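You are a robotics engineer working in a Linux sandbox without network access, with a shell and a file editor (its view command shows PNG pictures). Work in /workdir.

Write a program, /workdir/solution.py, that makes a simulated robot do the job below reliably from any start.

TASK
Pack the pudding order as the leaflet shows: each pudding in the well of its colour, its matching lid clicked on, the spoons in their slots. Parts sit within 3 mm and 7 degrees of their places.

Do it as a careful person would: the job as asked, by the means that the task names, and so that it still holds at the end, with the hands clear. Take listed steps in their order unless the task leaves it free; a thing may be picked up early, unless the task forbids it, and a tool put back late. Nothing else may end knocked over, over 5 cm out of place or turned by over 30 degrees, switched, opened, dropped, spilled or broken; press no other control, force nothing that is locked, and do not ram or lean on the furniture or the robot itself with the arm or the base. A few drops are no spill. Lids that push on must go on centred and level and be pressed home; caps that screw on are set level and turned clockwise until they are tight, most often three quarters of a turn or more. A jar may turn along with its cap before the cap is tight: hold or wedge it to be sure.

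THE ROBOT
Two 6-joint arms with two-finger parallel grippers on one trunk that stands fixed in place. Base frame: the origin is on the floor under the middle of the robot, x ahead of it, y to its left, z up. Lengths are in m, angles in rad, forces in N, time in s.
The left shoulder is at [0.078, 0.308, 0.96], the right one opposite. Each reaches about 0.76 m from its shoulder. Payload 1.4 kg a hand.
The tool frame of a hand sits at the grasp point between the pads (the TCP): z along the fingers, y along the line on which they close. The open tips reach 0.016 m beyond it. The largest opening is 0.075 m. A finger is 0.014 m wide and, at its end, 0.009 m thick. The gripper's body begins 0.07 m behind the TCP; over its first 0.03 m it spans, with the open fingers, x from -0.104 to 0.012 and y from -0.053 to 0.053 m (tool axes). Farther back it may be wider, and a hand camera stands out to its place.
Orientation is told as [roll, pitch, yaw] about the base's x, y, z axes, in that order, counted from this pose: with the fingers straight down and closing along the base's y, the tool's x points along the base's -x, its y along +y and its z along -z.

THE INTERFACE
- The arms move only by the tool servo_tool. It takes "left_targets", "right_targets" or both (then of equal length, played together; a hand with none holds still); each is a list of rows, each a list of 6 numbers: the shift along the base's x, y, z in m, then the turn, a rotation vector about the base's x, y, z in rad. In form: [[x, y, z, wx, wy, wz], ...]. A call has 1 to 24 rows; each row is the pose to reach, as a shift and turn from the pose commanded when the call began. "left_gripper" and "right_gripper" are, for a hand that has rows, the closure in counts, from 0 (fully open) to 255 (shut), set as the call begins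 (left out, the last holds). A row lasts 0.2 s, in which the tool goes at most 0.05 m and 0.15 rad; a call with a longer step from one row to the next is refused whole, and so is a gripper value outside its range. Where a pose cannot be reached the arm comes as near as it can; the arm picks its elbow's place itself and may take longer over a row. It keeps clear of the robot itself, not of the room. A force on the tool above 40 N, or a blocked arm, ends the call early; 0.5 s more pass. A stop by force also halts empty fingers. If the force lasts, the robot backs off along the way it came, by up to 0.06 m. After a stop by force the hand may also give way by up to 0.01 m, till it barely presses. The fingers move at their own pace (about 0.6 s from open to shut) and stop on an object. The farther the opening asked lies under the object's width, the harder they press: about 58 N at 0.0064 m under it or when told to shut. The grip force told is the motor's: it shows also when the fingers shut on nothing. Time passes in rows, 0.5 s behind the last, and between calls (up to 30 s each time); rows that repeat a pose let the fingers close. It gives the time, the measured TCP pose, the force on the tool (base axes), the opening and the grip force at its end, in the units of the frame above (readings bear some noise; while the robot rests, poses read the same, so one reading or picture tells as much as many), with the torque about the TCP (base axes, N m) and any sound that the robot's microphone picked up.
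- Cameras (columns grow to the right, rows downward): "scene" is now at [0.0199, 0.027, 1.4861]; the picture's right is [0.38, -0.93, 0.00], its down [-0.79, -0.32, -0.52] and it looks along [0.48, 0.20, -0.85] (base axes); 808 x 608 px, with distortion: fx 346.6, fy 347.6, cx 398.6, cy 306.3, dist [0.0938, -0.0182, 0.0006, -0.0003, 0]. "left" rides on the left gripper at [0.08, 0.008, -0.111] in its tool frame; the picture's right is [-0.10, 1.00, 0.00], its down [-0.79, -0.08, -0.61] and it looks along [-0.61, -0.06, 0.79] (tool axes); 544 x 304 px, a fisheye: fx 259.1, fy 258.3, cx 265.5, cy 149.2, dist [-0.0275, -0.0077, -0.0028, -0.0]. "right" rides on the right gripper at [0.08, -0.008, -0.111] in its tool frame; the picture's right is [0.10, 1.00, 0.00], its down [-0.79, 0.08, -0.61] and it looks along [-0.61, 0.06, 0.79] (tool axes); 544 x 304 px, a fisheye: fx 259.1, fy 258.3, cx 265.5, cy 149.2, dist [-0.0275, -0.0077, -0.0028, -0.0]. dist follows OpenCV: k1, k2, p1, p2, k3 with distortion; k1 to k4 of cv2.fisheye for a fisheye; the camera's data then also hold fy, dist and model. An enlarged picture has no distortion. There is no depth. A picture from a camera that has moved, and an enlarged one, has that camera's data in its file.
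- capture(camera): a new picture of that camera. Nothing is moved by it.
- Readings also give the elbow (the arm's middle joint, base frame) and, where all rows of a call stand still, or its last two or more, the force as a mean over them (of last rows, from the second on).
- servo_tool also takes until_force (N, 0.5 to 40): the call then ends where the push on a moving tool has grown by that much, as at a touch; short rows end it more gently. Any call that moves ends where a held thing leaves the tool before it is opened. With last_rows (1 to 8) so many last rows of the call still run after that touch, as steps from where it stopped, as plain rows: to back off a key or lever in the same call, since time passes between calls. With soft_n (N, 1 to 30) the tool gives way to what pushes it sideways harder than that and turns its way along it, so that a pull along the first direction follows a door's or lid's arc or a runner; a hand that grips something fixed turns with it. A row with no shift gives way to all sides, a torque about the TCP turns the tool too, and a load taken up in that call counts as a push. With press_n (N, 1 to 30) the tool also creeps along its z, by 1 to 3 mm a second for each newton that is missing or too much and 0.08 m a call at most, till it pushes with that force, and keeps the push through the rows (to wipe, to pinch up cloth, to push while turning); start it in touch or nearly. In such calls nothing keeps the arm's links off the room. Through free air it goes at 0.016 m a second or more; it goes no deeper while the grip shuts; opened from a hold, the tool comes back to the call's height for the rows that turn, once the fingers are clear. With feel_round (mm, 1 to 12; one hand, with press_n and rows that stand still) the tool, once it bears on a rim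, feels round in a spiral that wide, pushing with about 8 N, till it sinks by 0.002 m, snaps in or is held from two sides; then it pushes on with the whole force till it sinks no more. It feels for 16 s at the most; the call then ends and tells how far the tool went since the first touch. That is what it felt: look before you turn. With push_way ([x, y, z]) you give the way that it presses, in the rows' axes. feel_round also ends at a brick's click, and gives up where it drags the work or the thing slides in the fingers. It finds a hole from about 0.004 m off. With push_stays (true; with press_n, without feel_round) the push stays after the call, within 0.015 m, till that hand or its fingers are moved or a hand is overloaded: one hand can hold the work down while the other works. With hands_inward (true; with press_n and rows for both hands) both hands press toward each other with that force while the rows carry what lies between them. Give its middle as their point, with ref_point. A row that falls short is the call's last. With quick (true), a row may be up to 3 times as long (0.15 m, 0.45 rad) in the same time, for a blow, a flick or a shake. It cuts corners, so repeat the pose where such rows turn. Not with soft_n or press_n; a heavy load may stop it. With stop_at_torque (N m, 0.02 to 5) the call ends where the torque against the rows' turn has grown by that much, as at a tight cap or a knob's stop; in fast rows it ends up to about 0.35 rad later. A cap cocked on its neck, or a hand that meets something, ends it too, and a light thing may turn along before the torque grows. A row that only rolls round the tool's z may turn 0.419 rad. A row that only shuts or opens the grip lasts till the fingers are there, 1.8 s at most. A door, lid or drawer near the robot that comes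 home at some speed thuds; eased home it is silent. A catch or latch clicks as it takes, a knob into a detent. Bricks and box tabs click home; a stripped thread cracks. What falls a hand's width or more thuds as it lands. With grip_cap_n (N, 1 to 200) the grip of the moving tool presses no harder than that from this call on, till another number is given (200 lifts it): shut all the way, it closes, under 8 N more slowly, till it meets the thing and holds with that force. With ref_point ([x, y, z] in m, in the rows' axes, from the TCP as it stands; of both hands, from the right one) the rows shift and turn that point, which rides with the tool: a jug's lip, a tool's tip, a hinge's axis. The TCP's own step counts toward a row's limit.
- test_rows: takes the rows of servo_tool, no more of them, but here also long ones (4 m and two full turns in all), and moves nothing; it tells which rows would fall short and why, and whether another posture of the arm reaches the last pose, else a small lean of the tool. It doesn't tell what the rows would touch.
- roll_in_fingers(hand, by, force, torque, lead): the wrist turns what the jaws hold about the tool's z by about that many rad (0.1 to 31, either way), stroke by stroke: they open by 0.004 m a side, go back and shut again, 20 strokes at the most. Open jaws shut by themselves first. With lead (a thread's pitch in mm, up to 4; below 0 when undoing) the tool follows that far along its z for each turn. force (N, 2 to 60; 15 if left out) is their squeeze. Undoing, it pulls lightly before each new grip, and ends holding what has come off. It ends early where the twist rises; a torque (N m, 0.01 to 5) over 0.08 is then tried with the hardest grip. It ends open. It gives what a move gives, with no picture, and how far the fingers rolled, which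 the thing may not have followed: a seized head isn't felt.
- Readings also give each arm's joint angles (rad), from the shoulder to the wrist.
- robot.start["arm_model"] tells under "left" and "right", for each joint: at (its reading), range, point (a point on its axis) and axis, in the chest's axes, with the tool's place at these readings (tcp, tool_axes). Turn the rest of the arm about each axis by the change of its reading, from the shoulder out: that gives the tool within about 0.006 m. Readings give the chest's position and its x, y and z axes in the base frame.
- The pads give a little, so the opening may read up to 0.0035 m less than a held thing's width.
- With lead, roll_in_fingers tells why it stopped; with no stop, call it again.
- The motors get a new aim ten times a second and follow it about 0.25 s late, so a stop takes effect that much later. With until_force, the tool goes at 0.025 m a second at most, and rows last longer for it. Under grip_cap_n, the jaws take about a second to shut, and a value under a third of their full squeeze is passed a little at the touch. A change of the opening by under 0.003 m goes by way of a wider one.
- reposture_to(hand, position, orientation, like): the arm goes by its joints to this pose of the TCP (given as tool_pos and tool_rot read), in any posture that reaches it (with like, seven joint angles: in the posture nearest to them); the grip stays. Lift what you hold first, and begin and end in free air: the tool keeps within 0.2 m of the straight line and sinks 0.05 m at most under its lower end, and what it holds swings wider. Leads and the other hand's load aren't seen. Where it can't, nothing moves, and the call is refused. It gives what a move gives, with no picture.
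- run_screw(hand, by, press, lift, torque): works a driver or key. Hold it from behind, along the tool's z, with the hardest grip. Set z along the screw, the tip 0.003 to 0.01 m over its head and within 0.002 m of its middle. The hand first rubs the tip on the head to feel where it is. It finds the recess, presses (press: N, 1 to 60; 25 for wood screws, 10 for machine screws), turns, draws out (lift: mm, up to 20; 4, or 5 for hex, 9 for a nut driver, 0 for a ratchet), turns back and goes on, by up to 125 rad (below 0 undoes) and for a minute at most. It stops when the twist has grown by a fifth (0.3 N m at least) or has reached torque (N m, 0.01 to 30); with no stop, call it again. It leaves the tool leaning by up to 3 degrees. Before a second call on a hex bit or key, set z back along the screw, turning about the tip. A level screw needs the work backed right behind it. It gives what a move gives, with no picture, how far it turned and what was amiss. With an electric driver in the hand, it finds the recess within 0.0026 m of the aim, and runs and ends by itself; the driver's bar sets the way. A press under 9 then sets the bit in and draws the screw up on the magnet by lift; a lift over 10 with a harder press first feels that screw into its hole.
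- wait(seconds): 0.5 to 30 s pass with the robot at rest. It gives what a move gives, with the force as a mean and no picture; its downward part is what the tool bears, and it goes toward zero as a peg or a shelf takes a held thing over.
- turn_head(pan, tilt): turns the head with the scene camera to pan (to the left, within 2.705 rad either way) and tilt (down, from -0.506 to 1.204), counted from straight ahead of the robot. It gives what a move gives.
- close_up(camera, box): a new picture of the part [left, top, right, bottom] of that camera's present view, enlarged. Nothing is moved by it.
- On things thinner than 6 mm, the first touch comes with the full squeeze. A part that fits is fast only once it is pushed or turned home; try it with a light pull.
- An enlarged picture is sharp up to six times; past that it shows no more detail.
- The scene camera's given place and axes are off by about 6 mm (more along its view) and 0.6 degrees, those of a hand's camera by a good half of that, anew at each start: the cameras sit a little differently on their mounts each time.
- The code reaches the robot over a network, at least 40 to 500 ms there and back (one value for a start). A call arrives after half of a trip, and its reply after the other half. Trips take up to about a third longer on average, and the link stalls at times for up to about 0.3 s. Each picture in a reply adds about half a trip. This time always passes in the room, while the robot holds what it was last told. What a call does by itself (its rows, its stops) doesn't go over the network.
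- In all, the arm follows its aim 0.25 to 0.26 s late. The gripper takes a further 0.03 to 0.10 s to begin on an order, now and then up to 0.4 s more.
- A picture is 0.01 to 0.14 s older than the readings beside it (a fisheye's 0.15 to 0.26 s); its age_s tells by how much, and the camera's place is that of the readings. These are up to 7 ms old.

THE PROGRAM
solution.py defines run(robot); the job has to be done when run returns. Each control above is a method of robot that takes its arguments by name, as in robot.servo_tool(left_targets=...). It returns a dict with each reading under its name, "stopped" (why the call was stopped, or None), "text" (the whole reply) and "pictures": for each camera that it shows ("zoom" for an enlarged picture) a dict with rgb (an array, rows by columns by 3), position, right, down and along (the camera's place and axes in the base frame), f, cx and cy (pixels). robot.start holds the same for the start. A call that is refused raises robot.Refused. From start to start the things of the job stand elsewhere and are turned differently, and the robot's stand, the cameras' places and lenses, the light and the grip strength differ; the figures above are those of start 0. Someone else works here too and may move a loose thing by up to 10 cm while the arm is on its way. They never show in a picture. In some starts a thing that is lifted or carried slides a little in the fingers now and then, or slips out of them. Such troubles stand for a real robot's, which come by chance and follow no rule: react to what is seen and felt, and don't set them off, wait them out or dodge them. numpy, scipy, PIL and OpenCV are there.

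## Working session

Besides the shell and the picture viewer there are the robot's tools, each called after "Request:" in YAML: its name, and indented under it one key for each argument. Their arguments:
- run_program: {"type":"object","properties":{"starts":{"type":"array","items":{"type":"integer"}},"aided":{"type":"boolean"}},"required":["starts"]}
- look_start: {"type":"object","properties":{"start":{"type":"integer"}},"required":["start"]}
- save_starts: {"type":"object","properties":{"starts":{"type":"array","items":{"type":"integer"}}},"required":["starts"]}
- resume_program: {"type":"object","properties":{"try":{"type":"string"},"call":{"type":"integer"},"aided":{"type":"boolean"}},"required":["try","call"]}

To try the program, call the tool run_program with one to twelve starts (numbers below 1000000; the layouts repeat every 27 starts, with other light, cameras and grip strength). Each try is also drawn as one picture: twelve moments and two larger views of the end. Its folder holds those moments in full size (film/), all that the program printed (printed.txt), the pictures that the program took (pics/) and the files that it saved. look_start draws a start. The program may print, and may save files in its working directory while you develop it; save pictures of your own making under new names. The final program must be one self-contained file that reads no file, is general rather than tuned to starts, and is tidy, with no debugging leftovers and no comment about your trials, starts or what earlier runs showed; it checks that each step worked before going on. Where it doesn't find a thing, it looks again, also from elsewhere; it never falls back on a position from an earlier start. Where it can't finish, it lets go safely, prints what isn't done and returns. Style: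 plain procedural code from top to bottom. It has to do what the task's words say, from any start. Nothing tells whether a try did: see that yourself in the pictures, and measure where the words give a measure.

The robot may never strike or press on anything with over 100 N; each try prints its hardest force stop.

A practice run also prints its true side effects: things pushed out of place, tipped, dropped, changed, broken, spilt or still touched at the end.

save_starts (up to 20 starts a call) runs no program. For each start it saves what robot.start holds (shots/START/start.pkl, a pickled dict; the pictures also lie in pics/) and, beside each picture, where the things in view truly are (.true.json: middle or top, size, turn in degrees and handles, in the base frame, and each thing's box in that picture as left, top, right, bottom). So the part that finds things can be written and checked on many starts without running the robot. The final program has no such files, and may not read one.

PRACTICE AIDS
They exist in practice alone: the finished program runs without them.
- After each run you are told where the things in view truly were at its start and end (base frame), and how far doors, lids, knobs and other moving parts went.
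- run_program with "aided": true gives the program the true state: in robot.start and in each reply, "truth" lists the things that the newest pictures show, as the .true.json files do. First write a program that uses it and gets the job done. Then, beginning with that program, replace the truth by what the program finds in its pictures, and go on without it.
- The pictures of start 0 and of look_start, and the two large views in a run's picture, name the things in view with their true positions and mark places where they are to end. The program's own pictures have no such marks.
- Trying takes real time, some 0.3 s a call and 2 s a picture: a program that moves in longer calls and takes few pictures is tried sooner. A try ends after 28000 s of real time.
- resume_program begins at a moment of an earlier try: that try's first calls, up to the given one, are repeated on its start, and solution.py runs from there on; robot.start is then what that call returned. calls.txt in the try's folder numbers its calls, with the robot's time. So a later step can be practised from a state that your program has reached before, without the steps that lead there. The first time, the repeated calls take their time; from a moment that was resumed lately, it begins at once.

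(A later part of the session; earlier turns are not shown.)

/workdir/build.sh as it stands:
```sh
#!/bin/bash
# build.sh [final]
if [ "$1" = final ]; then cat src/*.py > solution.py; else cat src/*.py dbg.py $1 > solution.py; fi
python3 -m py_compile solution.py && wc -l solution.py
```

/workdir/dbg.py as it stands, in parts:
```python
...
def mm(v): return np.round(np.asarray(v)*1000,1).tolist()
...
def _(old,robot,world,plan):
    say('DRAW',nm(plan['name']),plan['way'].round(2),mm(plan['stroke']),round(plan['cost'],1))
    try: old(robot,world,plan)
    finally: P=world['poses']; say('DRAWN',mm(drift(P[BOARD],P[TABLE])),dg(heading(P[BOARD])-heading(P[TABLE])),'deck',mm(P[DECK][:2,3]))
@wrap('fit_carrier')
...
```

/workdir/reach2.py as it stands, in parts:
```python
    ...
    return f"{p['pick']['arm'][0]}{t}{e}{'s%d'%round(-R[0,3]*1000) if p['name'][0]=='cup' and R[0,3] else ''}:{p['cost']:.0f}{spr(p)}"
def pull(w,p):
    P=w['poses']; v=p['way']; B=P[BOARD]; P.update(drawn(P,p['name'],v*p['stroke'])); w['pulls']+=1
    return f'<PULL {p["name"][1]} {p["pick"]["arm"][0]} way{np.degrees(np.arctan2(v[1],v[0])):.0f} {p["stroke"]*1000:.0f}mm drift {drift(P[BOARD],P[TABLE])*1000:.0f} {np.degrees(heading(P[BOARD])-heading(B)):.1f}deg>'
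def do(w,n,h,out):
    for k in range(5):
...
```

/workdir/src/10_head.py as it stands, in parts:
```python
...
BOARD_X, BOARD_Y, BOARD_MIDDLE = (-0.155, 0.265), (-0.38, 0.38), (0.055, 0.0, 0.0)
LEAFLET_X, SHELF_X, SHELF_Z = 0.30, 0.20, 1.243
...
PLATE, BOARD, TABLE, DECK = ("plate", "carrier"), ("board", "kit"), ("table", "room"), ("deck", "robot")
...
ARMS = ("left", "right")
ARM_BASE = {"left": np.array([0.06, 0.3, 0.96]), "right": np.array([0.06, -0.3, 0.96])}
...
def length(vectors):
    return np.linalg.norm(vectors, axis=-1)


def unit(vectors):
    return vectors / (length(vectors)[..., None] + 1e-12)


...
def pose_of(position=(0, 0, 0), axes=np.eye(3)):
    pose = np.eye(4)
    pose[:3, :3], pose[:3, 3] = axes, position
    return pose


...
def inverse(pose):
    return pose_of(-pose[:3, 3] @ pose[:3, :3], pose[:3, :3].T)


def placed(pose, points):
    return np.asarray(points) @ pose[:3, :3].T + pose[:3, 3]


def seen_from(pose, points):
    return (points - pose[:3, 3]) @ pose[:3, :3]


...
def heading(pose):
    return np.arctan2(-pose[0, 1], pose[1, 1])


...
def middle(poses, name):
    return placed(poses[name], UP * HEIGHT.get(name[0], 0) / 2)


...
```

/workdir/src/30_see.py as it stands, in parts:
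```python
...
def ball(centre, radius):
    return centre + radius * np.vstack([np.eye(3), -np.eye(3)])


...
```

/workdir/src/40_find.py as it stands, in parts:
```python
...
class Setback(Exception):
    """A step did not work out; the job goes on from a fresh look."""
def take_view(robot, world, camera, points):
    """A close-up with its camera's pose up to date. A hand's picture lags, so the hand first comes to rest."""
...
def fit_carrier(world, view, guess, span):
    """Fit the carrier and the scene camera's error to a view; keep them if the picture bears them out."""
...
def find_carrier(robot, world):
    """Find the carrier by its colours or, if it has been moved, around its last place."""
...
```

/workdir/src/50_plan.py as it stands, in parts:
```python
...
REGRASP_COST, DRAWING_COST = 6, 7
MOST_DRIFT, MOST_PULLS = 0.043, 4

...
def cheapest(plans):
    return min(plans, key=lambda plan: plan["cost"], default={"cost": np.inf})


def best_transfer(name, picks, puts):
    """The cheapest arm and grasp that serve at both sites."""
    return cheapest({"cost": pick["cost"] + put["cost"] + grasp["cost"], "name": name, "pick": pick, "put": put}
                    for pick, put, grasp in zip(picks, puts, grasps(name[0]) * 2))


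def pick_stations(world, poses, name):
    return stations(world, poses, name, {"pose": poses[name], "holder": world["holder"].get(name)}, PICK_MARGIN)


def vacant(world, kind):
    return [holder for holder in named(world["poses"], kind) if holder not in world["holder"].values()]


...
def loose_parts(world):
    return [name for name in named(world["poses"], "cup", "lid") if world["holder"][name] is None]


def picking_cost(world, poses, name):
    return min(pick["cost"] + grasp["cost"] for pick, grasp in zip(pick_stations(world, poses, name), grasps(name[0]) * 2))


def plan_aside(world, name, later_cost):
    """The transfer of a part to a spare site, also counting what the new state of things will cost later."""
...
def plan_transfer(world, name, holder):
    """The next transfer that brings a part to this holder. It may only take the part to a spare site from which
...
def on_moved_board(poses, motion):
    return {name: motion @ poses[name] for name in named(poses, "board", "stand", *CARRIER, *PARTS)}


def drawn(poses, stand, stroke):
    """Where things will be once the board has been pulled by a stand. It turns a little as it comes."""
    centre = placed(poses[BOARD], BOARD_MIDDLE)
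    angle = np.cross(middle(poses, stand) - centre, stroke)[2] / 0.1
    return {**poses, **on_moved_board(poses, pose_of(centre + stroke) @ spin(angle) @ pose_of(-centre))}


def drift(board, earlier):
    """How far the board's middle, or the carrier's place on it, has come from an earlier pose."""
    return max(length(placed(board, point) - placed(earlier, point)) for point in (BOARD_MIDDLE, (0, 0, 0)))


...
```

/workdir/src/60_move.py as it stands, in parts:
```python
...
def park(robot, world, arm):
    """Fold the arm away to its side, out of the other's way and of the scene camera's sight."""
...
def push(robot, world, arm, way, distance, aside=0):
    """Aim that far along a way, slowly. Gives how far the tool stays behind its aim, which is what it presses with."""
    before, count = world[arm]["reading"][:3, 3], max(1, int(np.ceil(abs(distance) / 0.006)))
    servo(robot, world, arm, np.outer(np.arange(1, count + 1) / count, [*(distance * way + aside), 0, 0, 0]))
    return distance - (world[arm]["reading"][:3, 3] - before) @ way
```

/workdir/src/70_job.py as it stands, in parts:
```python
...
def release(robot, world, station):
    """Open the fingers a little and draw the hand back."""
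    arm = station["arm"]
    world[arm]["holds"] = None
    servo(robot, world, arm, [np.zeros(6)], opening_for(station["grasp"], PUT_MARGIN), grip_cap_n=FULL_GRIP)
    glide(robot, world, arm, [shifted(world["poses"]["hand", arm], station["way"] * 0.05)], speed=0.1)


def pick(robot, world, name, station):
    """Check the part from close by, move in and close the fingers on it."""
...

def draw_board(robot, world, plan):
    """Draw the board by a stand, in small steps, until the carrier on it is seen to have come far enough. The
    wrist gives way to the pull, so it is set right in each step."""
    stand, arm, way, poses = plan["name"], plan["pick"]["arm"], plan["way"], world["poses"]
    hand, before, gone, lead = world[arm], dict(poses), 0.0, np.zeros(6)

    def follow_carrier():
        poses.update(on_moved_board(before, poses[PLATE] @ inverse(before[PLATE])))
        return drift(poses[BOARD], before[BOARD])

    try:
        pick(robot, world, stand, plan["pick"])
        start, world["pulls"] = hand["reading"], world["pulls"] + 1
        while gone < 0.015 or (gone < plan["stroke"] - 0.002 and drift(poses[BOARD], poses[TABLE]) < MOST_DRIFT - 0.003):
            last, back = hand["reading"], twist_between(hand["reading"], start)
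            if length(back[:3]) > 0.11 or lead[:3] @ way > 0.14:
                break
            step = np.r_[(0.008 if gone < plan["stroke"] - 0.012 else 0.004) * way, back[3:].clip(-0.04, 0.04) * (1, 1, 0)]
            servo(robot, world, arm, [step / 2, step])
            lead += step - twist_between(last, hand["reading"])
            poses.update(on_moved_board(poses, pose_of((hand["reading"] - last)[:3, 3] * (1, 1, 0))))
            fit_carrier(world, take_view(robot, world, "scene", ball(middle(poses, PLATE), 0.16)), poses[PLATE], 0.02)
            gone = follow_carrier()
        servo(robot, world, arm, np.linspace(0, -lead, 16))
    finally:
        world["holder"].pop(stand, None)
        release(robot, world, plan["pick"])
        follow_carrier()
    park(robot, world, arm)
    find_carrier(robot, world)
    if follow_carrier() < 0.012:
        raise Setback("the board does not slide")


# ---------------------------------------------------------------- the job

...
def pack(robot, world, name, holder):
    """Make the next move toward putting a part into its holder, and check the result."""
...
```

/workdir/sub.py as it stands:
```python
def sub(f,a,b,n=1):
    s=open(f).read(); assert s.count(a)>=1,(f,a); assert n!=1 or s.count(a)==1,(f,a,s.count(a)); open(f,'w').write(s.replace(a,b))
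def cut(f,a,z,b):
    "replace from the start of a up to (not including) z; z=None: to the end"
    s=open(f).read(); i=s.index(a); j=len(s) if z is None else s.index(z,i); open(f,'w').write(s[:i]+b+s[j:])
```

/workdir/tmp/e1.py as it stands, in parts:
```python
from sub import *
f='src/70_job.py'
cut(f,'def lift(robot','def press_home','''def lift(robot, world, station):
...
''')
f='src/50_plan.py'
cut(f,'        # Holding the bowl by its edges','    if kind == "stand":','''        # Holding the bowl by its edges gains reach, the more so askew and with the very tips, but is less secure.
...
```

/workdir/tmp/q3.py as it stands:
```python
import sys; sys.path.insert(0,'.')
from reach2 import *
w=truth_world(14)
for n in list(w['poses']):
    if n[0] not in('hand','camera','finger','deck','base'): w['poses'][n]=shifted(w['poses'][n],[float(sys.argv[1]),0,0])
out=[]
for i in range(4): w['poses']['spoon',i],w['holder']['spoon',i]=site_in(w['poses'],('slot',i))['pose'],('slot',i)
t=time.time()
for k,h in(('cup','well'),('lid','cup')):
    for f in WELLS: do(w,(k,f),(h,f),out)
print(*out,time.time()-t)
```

View /workdir/tmp/a.png

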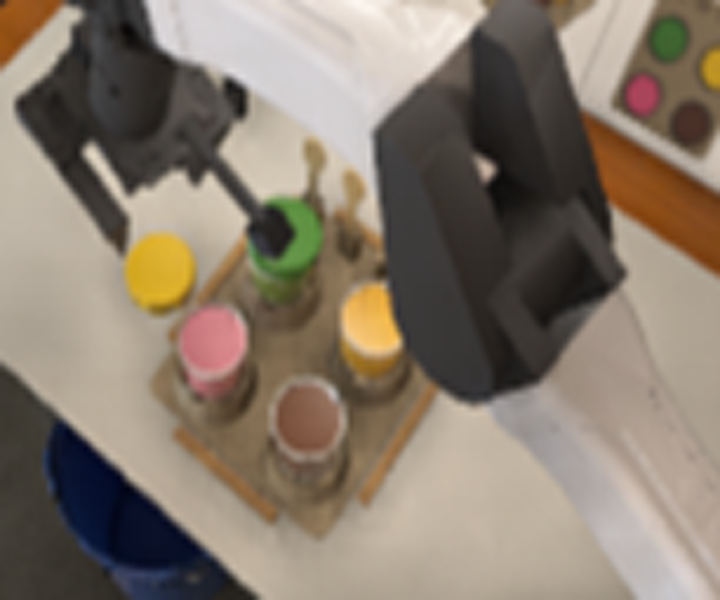

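```bash
cd /workdir && export OMP_NUM_THREADS=1 OPENBLAS_NUM_THREADS=1 && PYTHONPATH=. python3 - <<'E'
from sub import *
f='src/70_job.py'
cut(f,'def draw_board(robot','# ---------------------------------------------------------------- the job','''def draw_board(robot, world, plan):
    """Draw the board by a stand, in small steps, until the carrier on it is seen to have come far enough."""
    stand, arm, way, poses = plan["name"], plan["pick"]["arm"], unit(plan["stroke"]), world["poses"]
    before, gone, pulled, pulling = dict(poses), 0.0, 0.0, 0.0

    def follow_carrier():
        poses.update(on_moved_board(before, poses[PLATE] @ inverse(before[PLATE])))
        return (placed(poses[BOARD], BOARD_MIDDLE) - placed(before[BOARD], BOARD_MIDDLE)) @ way

    try:
        pick(robot, world, stand, plan["pick"])
        world["pulls"] += 1
        while pulled < 0.1 and pulling < 0.11:
            left = min(length(plan["stroke"]) - gone, MOST_DRIFT - drift(poses) if gone > 0.015 else np.inf)
            if left < 0.003:
                break
            distance = 0.008 if left > 0.012 else 0.004
            step = distance - push(robot, world, arm, way, distance)
            pulled, pulling = pulled + step, pulling + distance - step
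            poses.update(on_moved_board(poses, pose_of(step * way)))
            fit_carrier(world, take_view(robot, world, "scene", ball(middle(poses, PLATE), 0.16)), poses[PLATE], 0.02)
            gone = follow_carrier()
        push(robot, world, arm, -way, pulling)
    finally:
        world["holder"].pop(stand, None)
        release(robot, world, plan["pick"])
        follow_carrier()
    park(robot, world, arm)
    find_carrier(robot, world)
    if follow_carrier() < 0.012:
        raise Setback("the board does not slide")


''')
f='src/50_plan.py'
cut(f,'def drift(',None,'''def drift(poses):
    """How far the board's middle, or the carrier's place on it, has come from where it was found."""
    return max(length(placed(poses[BOARD], point) - placed(poses[TABLE], point)) for point in (BOARD_MIDDLE, (0, 0, 0)))


def board_in_place(poses):
    """Whether the board is still near its own place, and clear of the leaflet."""
    back = placed(poses[BOARD], [(BOARD_X[1], y, 0) for y in (-0.25, 0.25)])
    return drift(poses) < MOST_DRIFT and seen_from(poses[TABLE], back)[:, 0].max() < LEAFLET_X - 0.01


def plan_pull(world, name, holder):
    """The stroke by an empty stand, toward a shoulder or away from the robot, after which a part is easiest to pack."""
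    poses, plans = world["poses"], []
    ways = [unit((ARM_BASE[arm] - poses[name][:3, 3]) * (1, 1, 0)) for arm in ARMS] + [np.array([1.0, 0.0, 0.0])]
    for stand, way in itertools.product(vacant(world, "stand"), ways):
        strokes = [stroke for stroke in np.outer(np.arange(0.02, 0.063, 0.002), way) if board_in_place(drawn(poses, stand, stroke))]
        if strokes:
            after = drawn(poses, stand, strokes[-1])
            pull = best_transfer(stand, pick_stations(world, poses, stand), pick_stations(world, after, stand))
            if pull["cost"] < DRAWING_COST:
                later = plan_transfer({**world, "poses": after}, name, holder)
                plans.append({**pull, "stroke": strokes[-1], "cost": DRAWING_COST + pull["cost"] / 3 + later["cost"]})
    return cheapest(plans)


def plan_step(world, name, holder):
    """The next step toward packing a part. If it stands too far off or too close to the robot, the loose board is
    drawn a little; a part that would then be hard to get at is set aside first."""
    poses, direct = world["poses"], plan_transfer(world, name, holder)
    pull = plan_pull(world, name, holder) if direct["cost"] > DRAWING_COST and world["pulls"] < MOST_PULLS else direct
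    if pull["cost"] >= direct["cost"]:
        return direct
    for other in loose_parts(world):
        def later_cost(scene):
            return picking_cost(world, drawn(scene, pull["name"], pull["stroke"]), other)

        if later_cost(poses) > picking_cost(world, poses, other) + 2:
            aside = plan_aside(world, other, later_cost)
            if aside["cost"] < later_cost(poses) + 2:
                return aside
    return pull


''')
sub(f,'MOST_DRIFT, MOST_PULLS = 0.043, 4','MOST_DRIFT, MOST_PULLS = 0.043, 3')
sub('dbg.py',"plan['way'].round(2),mm(plan['stroke'])","mm(plan['stroke'])")
sub('dbg.py',"drift(P[BOARD],P[TABLE])","drift(P)")
cut('reach2.py','def pull(','def do(','''def pull(w,p):
    P=w['poses']; v=p['stroke']; B=P[BOARD]; P.update(drawn(P,p['name'],v)); w['pulls']+=1
    return f'<PULL {p["name"][1]} {p["pick"]["arm"][0]} way{np.degrees(np.arctan2(v[1],v[0])):.0f} {length(v)*1000:.0f}mm drift {drift(P)*1000:.0f} {np.degrees(heading(P[BOARD])-heading(B)):.1f}deg>'
''')
E
./build.sh; cp -r src old/src_045; (python3 tmp/q3.py 0.003 & python3 tmp/q3.py -0.009; wait); python3 -m pyflakes --version 2>/dev/null; cat src/20_shapes.py; sed -n 1,40p src/30_see.py;  sed -n 70,95p src/30_see.py; sed -n 135,260p src/30_see.py
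```

```text
1803 solution.py
l32:0 r50:2(20,279) l22:0(23,95) l69s18:7(9,279) r10:0 r25:3 (NONE)<PULL 2 r way0 20mm drift 20 2.1deg> r18:2 r10:0 36.61992335319519
l32:0 r58:2 l32:0 [lidcocoa]r25:3>> (l69s22:14(2,273))<PULL 2 r way162 42mm drift 42 -4.7deg> l69s7:5(8,293) r10:1 l18:1(35,21) r10:0 r10:0 66.16318821907043
# ---------------------------------------------------------------- shapes
# An edge sample is a row of five vectors: its point, its direction, a normal that must face the camera and
# one that must not for it to show, and its cue: how the colour on its left differs from that on its right.

TOP, BOTTOM, OUTSIDE, INSIDE, CHAMFER, ANY = (0, 1), (0, -1), (1, 0), (-1, 0), (0.6, 0.8), (0, 0)
BRIGHTER, UNKNOWN = np.ones(3), np.zeros(3)
BIRCH = np.array([0.7, 0.3, -0.65])


def outline(radius, half_x=0.0, half_y=0.0, count=64):
    angles = (np.arange(count) + 0.5) * 2 * np.pi / count
    circle = np.c_[np.cos(angles), np.sin(angles)]
    return np.sign(circle) * (half_x, half_y) + radius * circle


def line_edges(starts, ends, facing, averted, cue):
    counts = np.maximum(1, np.round(length(ends - starts) / 0.002)).astype(int)
    shares = np.concatenate([(np.arange(count) + 0.5) / count for count in counts])[:, None]
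    rows = np.stack(np.broadcast_arrays(starts, ends - starts, facing, averted, unit(cue)), 1).repeat(counts, 0)
    rows[:, 0] += shares * rows[:, 1]
    rows[:, 1] = unit(rows[:, 1])
    return rows


def rim_edges(points, height, facing, averted, cue):
    """A level, counter-clockwise rim. Its normals are given by their outward and upward parts."""
    starts = np.c_[points, np.full(len(points), height)]
    ends = np.roll(starts, -1, 0)
    out = unit(np.cross(ends - starts, UP))
    return line_edges(starts, ends, facing[0] * out + facing[1] * UP, averted[0] * out + averted[1] * UP, cue)


def side_edges(lower, low, upper, high, cue):
    """The silhouettes of a wall between two rims."""
    starts, ends = np.c_[lower, np.full(len(lower), low)], np.c_[upper, np.full(len(upper), high)]
    after = unit(np.cross(np.roll(starts, -1, 0) - starts, ends - starts))
    before = np.roll(after, 1, 0)
    return np.vstack([line_edges(starts, ends, before, after, cue), line_edges(starts, ends, after, before, -cue)])


def slab_edges(points, low, high, cue):
    return np.vstack([rim_edges(points, high, TOP, OUTSIDE, cue), rim_edges(points, high, OUTSIDE, TOP, -cue),
                      rim_edges(points, low, OUTSIDE, BOTTOM, cue), rim_edges(points, low, BOTTOM, OUTSIDE, -cue),
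                      side_edges(points, low, points, high, cue)])


def cup_edges(tint):
    def wall(height):
        return outline(0.0221 + 0.081 * height)

    return np.vstack([rim_edges(outline(0.0254), 0.0548, INSIDE, ANY, tint),
                      rim_edges(outline(0.0257), 0.06, TOP, INSIDE, tint),
                      rim_edges(outline(0.027), 0.0598, TOP, OUTSIDE, UNKNOWN),
                      rim_edges(outline(0.027), 0.0598, OUTSIDE, TOP, UNKNOWN),
                      rim_edges(wall(0.0547), 0.0547, OUTSIDE, ANY, -tint),
                      rim_edges(wall(0.022), 0.022, OUTSIDE, ANY, tint),
                      rim_edges(wall(0.0116), 0.0116, OUTSIDE, ANY, -tint),
                      rim_edges(wall(0.0), 0.001, OUTSIDE, BOTTOM, tint),
                      side_edges(wall(0.022), 0.022, wall(0.052), 0.052, tint)])


def lid_edges(tint):
    top, skirt = outline(0.0282), outline(0.03)
    return np.vstack([rim_edges(top, 0.014, TOP, CHAMFER, tint), rim_edges(top, 0.014, CHAMFER, ANY, UNKNOWN),
                      rim_edges(skirt, 0.0123, CHAMFER, OUTSIDE, tint), rim_edges(skirt, 0.0123, OUTSIDE, ANY, UNKNOWN),
                      rim_edges(skirt, 0, OUTSIDE, BOTTOM, tint), side_edges(skirt, 0.001, skirt, 0.012, tint)])


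def well_edges(tint):
    return np.vstack([rim_edges(outline(0.034), FLOOR, (1, 0.2), ANY, UNKNOWN),
                      side_edges(outline(0.034), FLOOR, outline(0.03), 0.028, UNKNOWN),
                      rim_edges(outline(0.03), 0.028, TOP, ANY, UNKNOWN),
                      rim_edges(outline(0.0269), 0.028, TOP, ANY, -BRIGHTER),
                      rim_edges(outline(0.0245), 0.025, (-0.65, 0.76), ANY, -BRIGHTER),
                      rim_edges(outline(0.018, count=32), FLOOR, TOP, ANY, tint)])


def spoon_edges():
    bowl, tip = np.linspace(-1.149, np.pi + 1.149, 33), np.linspace(-0.0045, 0.0045, 19)
    shape = np.vstack([np.c_[tip, np.interp(np.abs(tip), (0.003, 0.0045), (0, 0.004))],
                       np.c_[0.011 * np.cos(bowl), 0.0787 + 0.0159 * np.sin(bowl)]])
    edges = slab_edges(shape, -0.00125, 0.00125, BIRCH)
    edges[:, :4] = np.roll(edges[:, :4], 1, 2)
    return edges


def finger_edges(side):
    """The outline of a fingertip as the hand's camera sees it; the origin is on the pad."""
    corners = np.array([(-0.02, 0, -0.0028), (-0.006, 0, 0.015), (0.006, 0, 0.0152), (0.006, 0.0023, 0.0152),
                        (0.006, 0.0069, -0.0098), (0.006, 0.012, -0.0225)]) * (1, side, 1)
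    return line_edges(corners[:-1], corners[1:], np.array([1.0, 0, -1]), 0 * UP, side * BRIGHTER)


@functools.cache
def edges_of(name):
    kind, label = name
    tint = np.array(COLOURS.get(name, (0, 0, 0)), float)
    tint -= 0.8 * tint.mean()
    if kind in ("cup", "lid", "well"):
        return {"cup": cup_edges, "lid": lid_edges, "well": well_edges}[kind](tint)
    if kind == "spoon":
        return spoon_edges()
    if kind == "finger":
        return finger_edges(label[1])
    if kind == "stand":
        return slab_edges(outline(0.003, 0.0044, 0.0073, 16), 0, 0.0282, -BRIGHTER)
    if kind == "slot":
        return np.vstack([rim_edges(outline(0.003, 0.0035, 0.0069, 8), 0.0318, TOP, ANY, BRIGHTER),
                          rim_edges(outline(0.001, 0.0031, 0.0062, 4), 0.032, TOP, ANY, -BRIGHTER)])
    edges = rim_edges(outline(0.0123, 0.0901, 0.0777, 24), FLOOR, TOP, ANY, UNKNOWN)
    return edges[(np.abs(edges[:, 0, :2]) > (0.068, 0.056)).all(1)]


def distance_to(kind, points):
    """The distance of points, given in a thing's own frame, from that thing; negative inside it."""
    x, y, z = np.moveaxis(points, -1, 0)
    nearest = np.inf
    for half_x, half_y, radius, bore, bottom, top in BLOCKS[kind]:
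        along, across = np.abs(x) - half_x, np.abs(y) - half_y
        beside = np.hypot(np.maximum(along, 0), np.maximum(across, 0)) + np.minimum(np.maximum(along, across), 0)
        beside = np.maximum(beside - radius, bore - beside) if bore else beside - radius
        above = np.maximum(z - top, bottom - z)
        gap = np.hypot(np.maximum(beside, 0), np.maximum(above, 0)) + np.minimum(np.maximum(beside, above), 0)
        nearest = np.minimum(nearest, gap)
    return nearest


def blocks_view(name, points):
    """Which of these points, given in a thing's own frame, lie inside it."""
    if name[0] != "finger":
        return distance_to(name[0], points) < 0
    x, y, z = np.moveaxis(points * (1, name[1][1], 1), -1, 0)
    return ((z < 0.019) & (z > -0.07) & (x < 0.008) & (x > np.minimum(z - 0.025, 2 * z))
            & (y > -0.0015) & (y < np.maximum(0.0075 - 0.18 * z, 0.005 - 0.45 * z)))


# ---------------------------------------------------------------- pictures

def camera_pose(picture):
    return squared_up(pose_of(picture["position"], np.array([picture["right"], picture["down"], picture["along"]]).T))


def close_up(robot, world, camera, points):
    """An enlarged picture that takes in these points, as far as the camera can see them."""
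    lens, name = robot.start["pictures"][camera], ("camera", camera)
    size, centre = np.array(lens["rgb"].shape[1::-1]), np.array([lens["cx"], lens["cy"]])
    local = seen_from(world["poses"][name], points)
    flat = np.clip(local[:, :2] / np.maximum(local[:, 2:], 0.01), -1.4, 1.4)

    def raw_pixels(spots):
        radius = length(spots)
        bent = np.arctan(radius) if lens["model"] == "fisheye" else radius
        bent = bent * (1 + lens["dist"][0] * bent ** 2 + lens["dist"][1] * bent ** 4)
        return centre + lens["f"] * unit(spots) * bent[:, None]

    low, high = flat.min(0), flat.max(0)
    aim, half = (low + high) / 2, np.maximum((high - low) / 2, 0.1)
    if camera != "scene":
        # A hand's close-up is a square as wide as its box, so a wider box also sees farther up and down.
        aim[1] = np.clip(aim[1], -0.5, 0.5)
        half = np.array([max(half[0], aim[1] - low[1], high[1] - aim[1]), 0.08])
    corners = raw_pixels(aim + half * np.array([(-1, -1), (1, -1), (1, 1), (-1, 1)]))
    box = np.r_[np.clip(corners.min(0), 0, size - 24), np.clip(corners.max(0), 24, size)]
    picture = robot.close_up(camera=camera, box=box.round().astype(int).tolist())["pictures"]["zoom"]
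    return {"camera": name, "given": camera_pose(picture), "f": picture["f"],
            "centre": np.array([picture["cx"], picture["cy"]]),
            "image": cv2.GaussianBlur(picture["rgb"].astype(np.float32) + 8, (0, 0), 0.8)}


def ball(centre, radius):
    return centre + radius * np.vstack([np.eye(3), -np.eye(3)])


def project(poses, view, points):
    local = seen_from(poses[view["camera"]], points)
    return view["f"] * local[..., :2] / np.maximum(local[..., 2:], 1e-3) + view["centre"]


def visible_edges(poses, view, name):
    edges = edges_of(name)
    to_camera = seen_from(poses[name], poses[view["camera"]][:3, 3]) - edges[:, 0]
    edges = edges[((edges[:, 2] * to_camera).sum(1) > 0) & ((edges[:, 3] * to_camera).sum(1) <= 0)
                  & (np.abs((edges[:, 1] * unit(to_camera)).sum(1)) < 0.97)]
    edges = edges[in_picture(view, project(poses, view, placed(poses[name], edges[:, 0])))]
    return edges[unobstructed(poses, view, placed(poses[name], edges[:, 0]), name)]


def edges_in_picture(poses, view, name, edges):
    """The pixels of edge samples, and the unit normals that point to their left."""
    pixels = project(poses, view, placed(poses[name], edges[:, 0]))
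    along = unit(project(poses, view, placed(poses[name], edges[:, 0] + 1e-4 * edges[:, 1])) - pixels)
    return pixels, along[:, ::-1] * (1, -1)


def contrast(steps, cues):
    """How well colour steps (samples, ..., 3) speak for an edge: best if they follow the samples' cues."""
    anyway = np.where(cues.any(1), 0.35, 0.7).reshape(-1, *[1] * (steps.ndim - 2))
    return np.maximum(np.einsum("n...c,nc->n...", steps, cues), anyway * length(steps))


# ---------------------------------------------------------------- fitting
# A mover is a group of things that may be off together, by about so much along and about a frame's axes.
    if not shown:
        return []
    points = np.vstack([placed(poses[name], edges[:, 0]) for name, edges in shown.items()])
    cues = np.vstack([edges[:, 4] for edges in shown.values()]).astype(np.float32)

    # Look at the pattern square on, at one pixel a millimetre.
    eye = poses[view["camera"]]
    sight = unit(seen_from(eye, points)).mean(0)
    distance = np.median(length(points - eye[:3, 3]))
    aimed = turn(unit(np.cross(UP, sight)) * np.arccos(unit(sight)[2]))
    frontal = {"camera": "frontal", "f": 1000 * distance, "centre": np.zeros(2)}
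    posed = {**poses, "frontal": eye @ pose_of(axes=aimed)}
    spots, normals = map(np.vstack, zip(*(edges_in_picture(posed, frontal, *item) for item in shown.items())))

    def original(pixels):
        rays = np.dstack([pixels, np.full(pixels.shape[:2], frontal["f"])]) @ aimed.T
        return view["f"] * rays[..., :2] / np.maximum(rays[..., 2:], 1) + view["centre"]

    steps = int(1000 * span)
    spots = np.clip(spots, -400, 400)
    corner = np.floor(1.2 * spots.min(0).clip(max=0) - steps - 0.2 * np.abs(spots).max() - 2)
    size = 1.2 * spots.max(0).clip(min=0) + steps + 0.2 * np.abs(spots).max() + 3 - corner
    grid = np.dstack(np.meshgrid(np.arange(size[0]), np.arange(size[1]))) + corner
    smooth = {"image": cv2.GaussianBlur(view["image"], (0, 0), 0.5 * view["f"] / frontal["f"])}
    image = cv2.GaussianBlur(np.log(colours_at(smooth, original(grid))), (0, 0), 0.8)
    slopes = [np.lib.stride_tricks.sliding_window_view(slope, (2 * steps + 1, 2 * steps + 1), (0, 1))
              for slope in np.gradient(image, axis=(1, 0))]
    shifts = np.arange(-steps, steps + 1)
    likely = 1 - 0.2 * (shifts ** 2 + shifts[:, None] ** 2) / steps ** 2

    # A wide pattern is also tried a little turned, nearer and farther.
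    extent = np.sqrt((spots ** 2).sum(1).mean())
    count = min(2, int(extent * span / distance / 3))
    variants = np.arange(-count, count + 1) * 0.2 * span / distance / max(count, 1)
    best = (-np.inf,)
    for roll, scale in itertools.product(2 * variants, 1 + variants):
        tried = scale * spots @ turn(UP * roll)[:2, :2]
        columns, rows = np.clip(np.round(tried - corner - steps).astype(int), 0, np.array(slopes[0].shape[1::-1]) - 1).T
        across = sum(slope[rows, columns] * normal[:, None, None, None]
                     for slope, normal in zip(slopes, normals.T.astype(np.float32)))
        score = np.tanh(contrast(np.moveaxis(across, 1, -1), cues) / 0.04).mean(0) * likely
        row, column = np.unravel_index(score.argmax(), score.shape)
        best = max(best, (score.max(), (tried + (shifts[column], shifts[row])).tolist()))
    targets = np.split(original(np.array([best[1]]))[0], np.cumsum([len(edges) for edges in shown.values()]))
    return [{"view": view, "name": name, "points": edges[:, 0], "pixels": pixels, "normals": np.tile(way, (len(edges), 1)),
             "offsets": np.zeros((len(edges), 1)), "merits": np.full((len(edges), 1), 0.1)}
            for (name, edges), pixels in zip(shown.items(), targets) for way in np.eye(2)]


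def misfits(poses, movers, match):
    """How far a match's samples lie from their edges, and how that changes as each mover goes by one sigma."""
    view, normals = match["view"], match["normals"]
    points = placed(poses[match["name"]], match["points"])
    local = seen_from(poses[view["camera"]], points)
    errors = ((project(poses, view, points) - match["pixels"]) * normals).sum(1)[:, None] - match["offsets"]
    pulls = view["f"] / local[:, 2:] * np.c_[normals, -(normals * local[:, :2]).sum(1) / local[:, 2]]
    pulls = pulls @ poses[view["camera"]][:3, :3].T
    slopes = np.zeros((len(points), len(movers), 6))
    for number, one in enumerate(movers):
        if moves(one, match):
            axes, origin = one["frame"][:3, :3], one["frame"][:3, 3]
            slopes[:, number] = moves(one, match) * np.c_[pulls @ axes, np.cross(points - origin, pulls) @ axes] * one["sigma"]
    return errors, slopes.reshape(len(points), -1), match["merits"]


def moves(one, match):
    return (match["name"] in one["names"]) - (match["view"]["camera"] in one["names"])


def settle(poses, movers, matches, tolerances, tries=1):
    """Move the movers, as little as their sigmas suggest, so that the matches agree. Edges that run close
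    together are easily mistaken for each other, so the best of several tries from scattered guesses counts."""
    rows = [misfits(poses, movers, match) for match in matches if any(moves(one, match) for one in movers)]
    if not rows:
        return
    errors, slopes, merits = map(np.vstack, zip(*rows))
    moved, prior = np.concatenate([one["moved"] for one in movers]), np.eye(slopes.shape[1])
    scatter = np.linalg.cholesky(np.linalg.inv(prior / 2 + slopes.T @ slopes / len(slopes) / 36))
    steps = np.random.default_rng(0).normal(size=(tries, len(moved))) @ scatter.T * (np.arange(tries) > 0)[:, None]
    for tolerance in tolerances:
        off = errors + (steps @ slopes.T)[..., None]
        agreement = merits / (1 + (off / tolerance) ** 2) ** 2
        weights = (agreement * (agreement == agreement.max(2, keepdims=True))) / 4
        normal = prior + (slopes.T * weights.sum(2)[:, None]) @ slopes
        steps -= np.linalg.solve(normal, ((weights * off).sum(2) @ slopes + steps + moved)[..., None])[..., 0]
    best = steps[(agreement.max(2).sum(1) / 4 - ((steps + moved) ** 2).sum(1) / 2).argmax()]
    for one, step in zip(movers, best.reshape(-1, 6)):
        frame = one["frame"] @ pose_of((step * one["sigma"])[:3], turn((step * one["sigma"])[3:]))
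        for name in one["names"]:
            poses[name] = frame @ inverse(one["frame"]) @ poses[name]
        one["frame"], one["moved"] = frame, one["moved"] + step


def fit(poses, views, names, movers, sweeps=()):
    """Fit these things to the views. Each sweep (view, names, span) first finds some of them roughly.
    Gives the new poses and, for each camera and thing, how many edge samples should show and how many do."""
    def matched(reach):
        return [match for view in views for name in names for match in nearby_edges(poses, view, name, reach)]

    poses, rough = dict(poses), []
    for view, group, span in sweeps:
        rough = [match for match in rough if match["view"] is not view or match["name"] not in group]
        rough += swept_edges(poses, view, group, span)
        for _ in range(2):
            settle(poses, movers, rough, [np.inf])
    for reach, tries in ((0.007, 120), (0.0035, 40)):
        matches = matched(reach)
        for one in movers:
            settle(poses, [one], matches, (6, 4, 3, 2, 1.5, 1.5), tries)
    matches = matched(0.0012)
    for _ in range(2):
        settle(poses, movers, matches, (2, 1.5, 1.5))
    support = {(view["camera"][1], name): np.zeros(2) for view in views for name in names}
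    for match in matches:
        errors, _, merits = misfits(poses, movers, match)
        support[match["view"]["camera"][1], match["name"]] += len(merits), ((np.abs(errors) < 1.2) & (merits > 0)).any(1).sum()
    return poses, support


def backing(support, camera, names):
    """The share of these things' edge samples that a camera confirmed; small samples count for less."""
    expected, confirmed = sum((support.get((camera, name), 0) for name in names), np.zeros(2))
    return confirmed / max(expected, 0.5 * expected + 12)
```

```bash
cd /workdir && PYTHONPATH=. python3 - <<'E'
from sub import *
sub('src/70_job.py','''        release(robot, world, plan["pick"])
        follow_carrier()
''','''        follow_carrier()
        release(robot, world, plan["pick"])
''')
E
./build.sh
```

```text
1803 solution.py
```

Request:
run_program:
  starts: [284,327]

```text
start 284: the program ran to its end; ended at 882 s after 431 calls; force stops 0; side effects: none; picture: runs/045_start284/film.png
truly, at the start (base frame, m): matcha pudding middle [0.478, 0.123, 0.778], turned -78.0 degrees; mango pudding middle [0.71, -0.103, 0.778], turned -108.0 degrees; berry pudding middle [0.783, 0.062, 0.778], turned -107.0 degrees; cocoa pudding middle [0.617, 0.204, 0.778], turned 133.0 degrees; birch spoon middle [0.714, -0.007, 0.795], turned -135.0 degrees; birch spoon middle [0.672, -0.049, 0.795], turned -135.0 degrees; birch spoon middle [0.417, -0.304, 0.795], turned -135.0 degrees; birch spoon middle [0.375, -0.346, 0.795], turned -135.0 degrees; green pudding lid middle [0.286, -0.355, 0.755], turned 176.0 degrees; yellow pudding lid middle [0.53, 0.03, 0.755], turned -127.0 degrees; pink pudding lid middle [0.543, -0.279, 0.755], turned -39.0 degrees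; brown pudding lid middle [0.202, -0.23, 0.755], turned -135.0 degrees; pulp carrier middle [0.453, -0.085, 0.764], turned -135.0 degrees; pudding board middle [0.491, -0.124, 0.758], turned -135.0 degrees
truly, at the end (base frame, m): matcha pudding middle [0.468, -0.066, 0.782], turned -96.0 degrees; mango pudding middle [0.404, -0.131, 0.782], turned -101.0 degrees; berry pudding middle [0.406, -0.004, 0.782], turned -130.0 degrees; cocoa pudding middle [0.341, -0.069, 0.782], turned 94.0 degrees; birch spoon middle [0.435, -0.184, 0.799], turned -135.0 degrees; birch spoon middle [0.464, -0.155, 0.799], turned -135.0 degrees; birch spoon middle [0.493, -0.128, 0.799], turned -135.0 degrees; birch spoon middle [0.521, -0.098, 0.799], turned -135.0 degrees; green pudding lid middle [0.468, -0.066, 0.812], turned -151.0 degrees; yellow pudding lid middle [0.404, -0.131, 0.812], turned 161.0 degrees; pink pudding lid middle [0.406, -0.004, 0.812], turned 30.0 degrees; brown pudding lid middle [0.341, -0.069, 0.812], turned 1.0 degrees
cup berry - it is a farther stretch than it seemed
The order is packed.

start 327: the program ran to its end; ended at 942 s after 421 calls; force stops 0; side effects: none; picture: runs/045_start327/film.png
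truly, at the start (base frame, m): matcha pudding middle [0.534, 0.173, 0.778], turned -135.0 degrees; mango pudding middle [0.776, 0.122, 0.778], turned -46.0 degrees; berry pudding middle [0.587, 0.287, 0.778], turned -77.0 degrees; cocoa pudding middle [0.639, 0.147, 0.778], turned 117.0 degrees; birch spoon middle [0.714, 0.064, 0.795], turned -135.0 degrees; birch spoon middle [0.672, 0.021, 0.795], turned -135.0 degrees; birch spoon middle [0.417, -0.233, 0.795], turned -135.0 degrees; birch spoon middle [0.375, -0.276, 0.795], turned -135.0 degrees; green pudding lid middle [0.332, -0.172, 0.755], turned -73.0 degrees; yellow pudding lid middle [0.533, -0.21, 0.755], turned 67.0 degrees; pink pudding lid middle [0.371, -0.365, 0.755], turned -147.0 degrees; brown pudding lid middle [0.297, -0.318, 0.755], turned -33.0 degrees; pulp carrier middle [0.453, -0.014, 0.764], turned -135.0 degrees; pudding board middle [0.491, -0.053, 0.758], turned -135.0 degrees
truly, at the end (base frame, m): matcha pudding middle [0.472, -0.024, 0.782], turned -172.0 degrees; mango pudding middle [0.403, -0.085, 0.782], turned -49.0 degrees; berry pudding middle [0.411, 0.041, 0.782], turned -112.0 degrees; cocoa pudding middle [0.345, -0.021, 0.782], turned 84.0 degrees; birch spoon middle [0.493, -0.087, 0.799], turned -137.0 degrees; birch spoon middle [0.524, -0.06, 0.799], turned -137.0 degrees; birch spoon middle [0.464, -0.114, 0.799], turned -137.0 degrees; birch spoon middle [0.435, -0.141, 0.799], turned -137.0 degrees; green pudding lid middle [0.472, -0.024, 0.812], turned -49.0 degrees; yellow pudding lid middle [0.403, -0.085, 0.812], turned 149.0 degrees; pink pudding lid middle [0.411, 0.041, 0.812], turned -72.0 degrees; brown pudding lid middle [0.345, -0.021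, 0.812], turned 109.0 degrees
The order is packed.
```

```bash
cd /workdir && cat build.sh && ./build.sh final && wc -l solution.py && grep -n "dbg\|open(\|imwrite\|pickle\|start 0\|trial" solution.py | head -30
```

```text
#!/bin/bash
# build.sh [final]
if [ "$1" = final ]; then cat src/*.py > solution.py; else cat src/*.py dbg.py $1 > solution.py; fi
python3 -m py_compile solution.py && wc -l solution.py
1706 solution.py
1706 solution.py
```

```bash
cd /workdir && cat > tmp/unused.py <<'E'
import ast,sys,collections
src=open('solution.py').read()
t=ast.parse(src)
defs=[]
for n in t.body:
    if isinstance(n,(ast.FunctionDef,ast.ClassDef)): defs.append(n.name)
    elif isinstance(n,ast.Assign):
        for x in n.targets:
            for y in ast.walk(x):
                if isinstance(y,ast.Name): defs.append(y.id)
    elif isinstance(n,(ast.Import,ast.ImportFrom)):
        for a in n.names: defs.append((a.asname or a.name).split('.')[0])
use=collections.Counter(y.id for y in ast.walk(t) if isinstance(y,ast.Name) and isinstance(y.ctx,ast.Load))
print('unused top', [d for d in defs if not use[d]])
print('dups',[d for d,c in collections.Counter(defs).items() if c>1])
import builtins
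for f in ast.walk(t):
    if isinstance(f,ast.FunctionDef):
        st={y.id for y in ast.walk(f) if isinstance(y,ast.Name) and isinstance(y.ctx,ast.Store)}
        ar={a.arg for g in ast.walk(f) if isinstance(g,(ast.FunctionDef,ast.Lambda)) for a in g.args.args+g.args.kwonlyargs+([g.args.vararg] if g.args.vararg else [])+([g.args.kwarg] if g.args.kwarg else [])}
        ld={y.id for y in ast.walk(f) if isinstance(y,ast.Name) and isinstance(y.ctx,ast.Load)}
        u=[s for s in (st|ar)-ld if not s.startswith('_')]
        if u: print(f.name,'unused',u)
for f in t.body:
    if isinstance(f,ast.FunctionDef):
        st={y.id for y in ast.walk(f) if isinstance(y,ast.Name) and isinstance(y.ctx,ast.Store)}
        ar={a.arg for g in ast.walk(f) if isinstance(g,(ast.FunctionDef,ast.Lambda)) for a in g.args.args+g.args.kwonlyargs+([g.args.vararg] if g.args.vararg else [])+([g.args.kwarg] if g.args.kwarg else [])}
        inner={g.name for g in ast.walk(f) if isinstance(g,ast.FunctionDef)}|{h.name for h in ast.walk(f) if isinstance(h,ast.ExceptHandler)}
        ld={y.id for y in ast.walk(f) if isinstance(y,ast.Name) and isinstance(y.ctx,ast.Load)}
        un=[s for s in ld if s not in st|ar|inner|set(defs)|set(dir(builtins))]
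        if un: print(f.name,'UNDEFINED',un)
E
python3 tmp/unused.py; grep -n "print(" solution.py; grep -n "^def run" -A70 solution.py
```

```text
unused top ['run']
dups []
1701:            print(*name, "-", setback)
1706:    print("Not packed: " + ", ".join(left) if left else "The order is packed.")
1690:def run(robot):
1691-    world, failures = new_world(robot.start), collections.Counter()
1692-    for _ in range(60):
1693-        name = ("the", "survey")
1694-        try:
1695-            waiting = take_stock(robot, world, failures)
1696-            if not waiting:
1697-                break
1698-            name, holder = next_step(world, waiting)
1699-            pack(robot, world, name, holder)
1700-        except (Setback, robot.Refused) as setback:
1701-            print(*name, "-", setback)
1702-            failures[name] += 1
1703-            if failures["the", "survey"] >= MOST_FAILURES:
1704-                break
1705-    left = [f"{kind} {label}" for kind, label in ORDER if (kind, label) not in world["done"]]
1706-    print("Not packed: " + ", ".join(left) if left else "The order is packed.")
```

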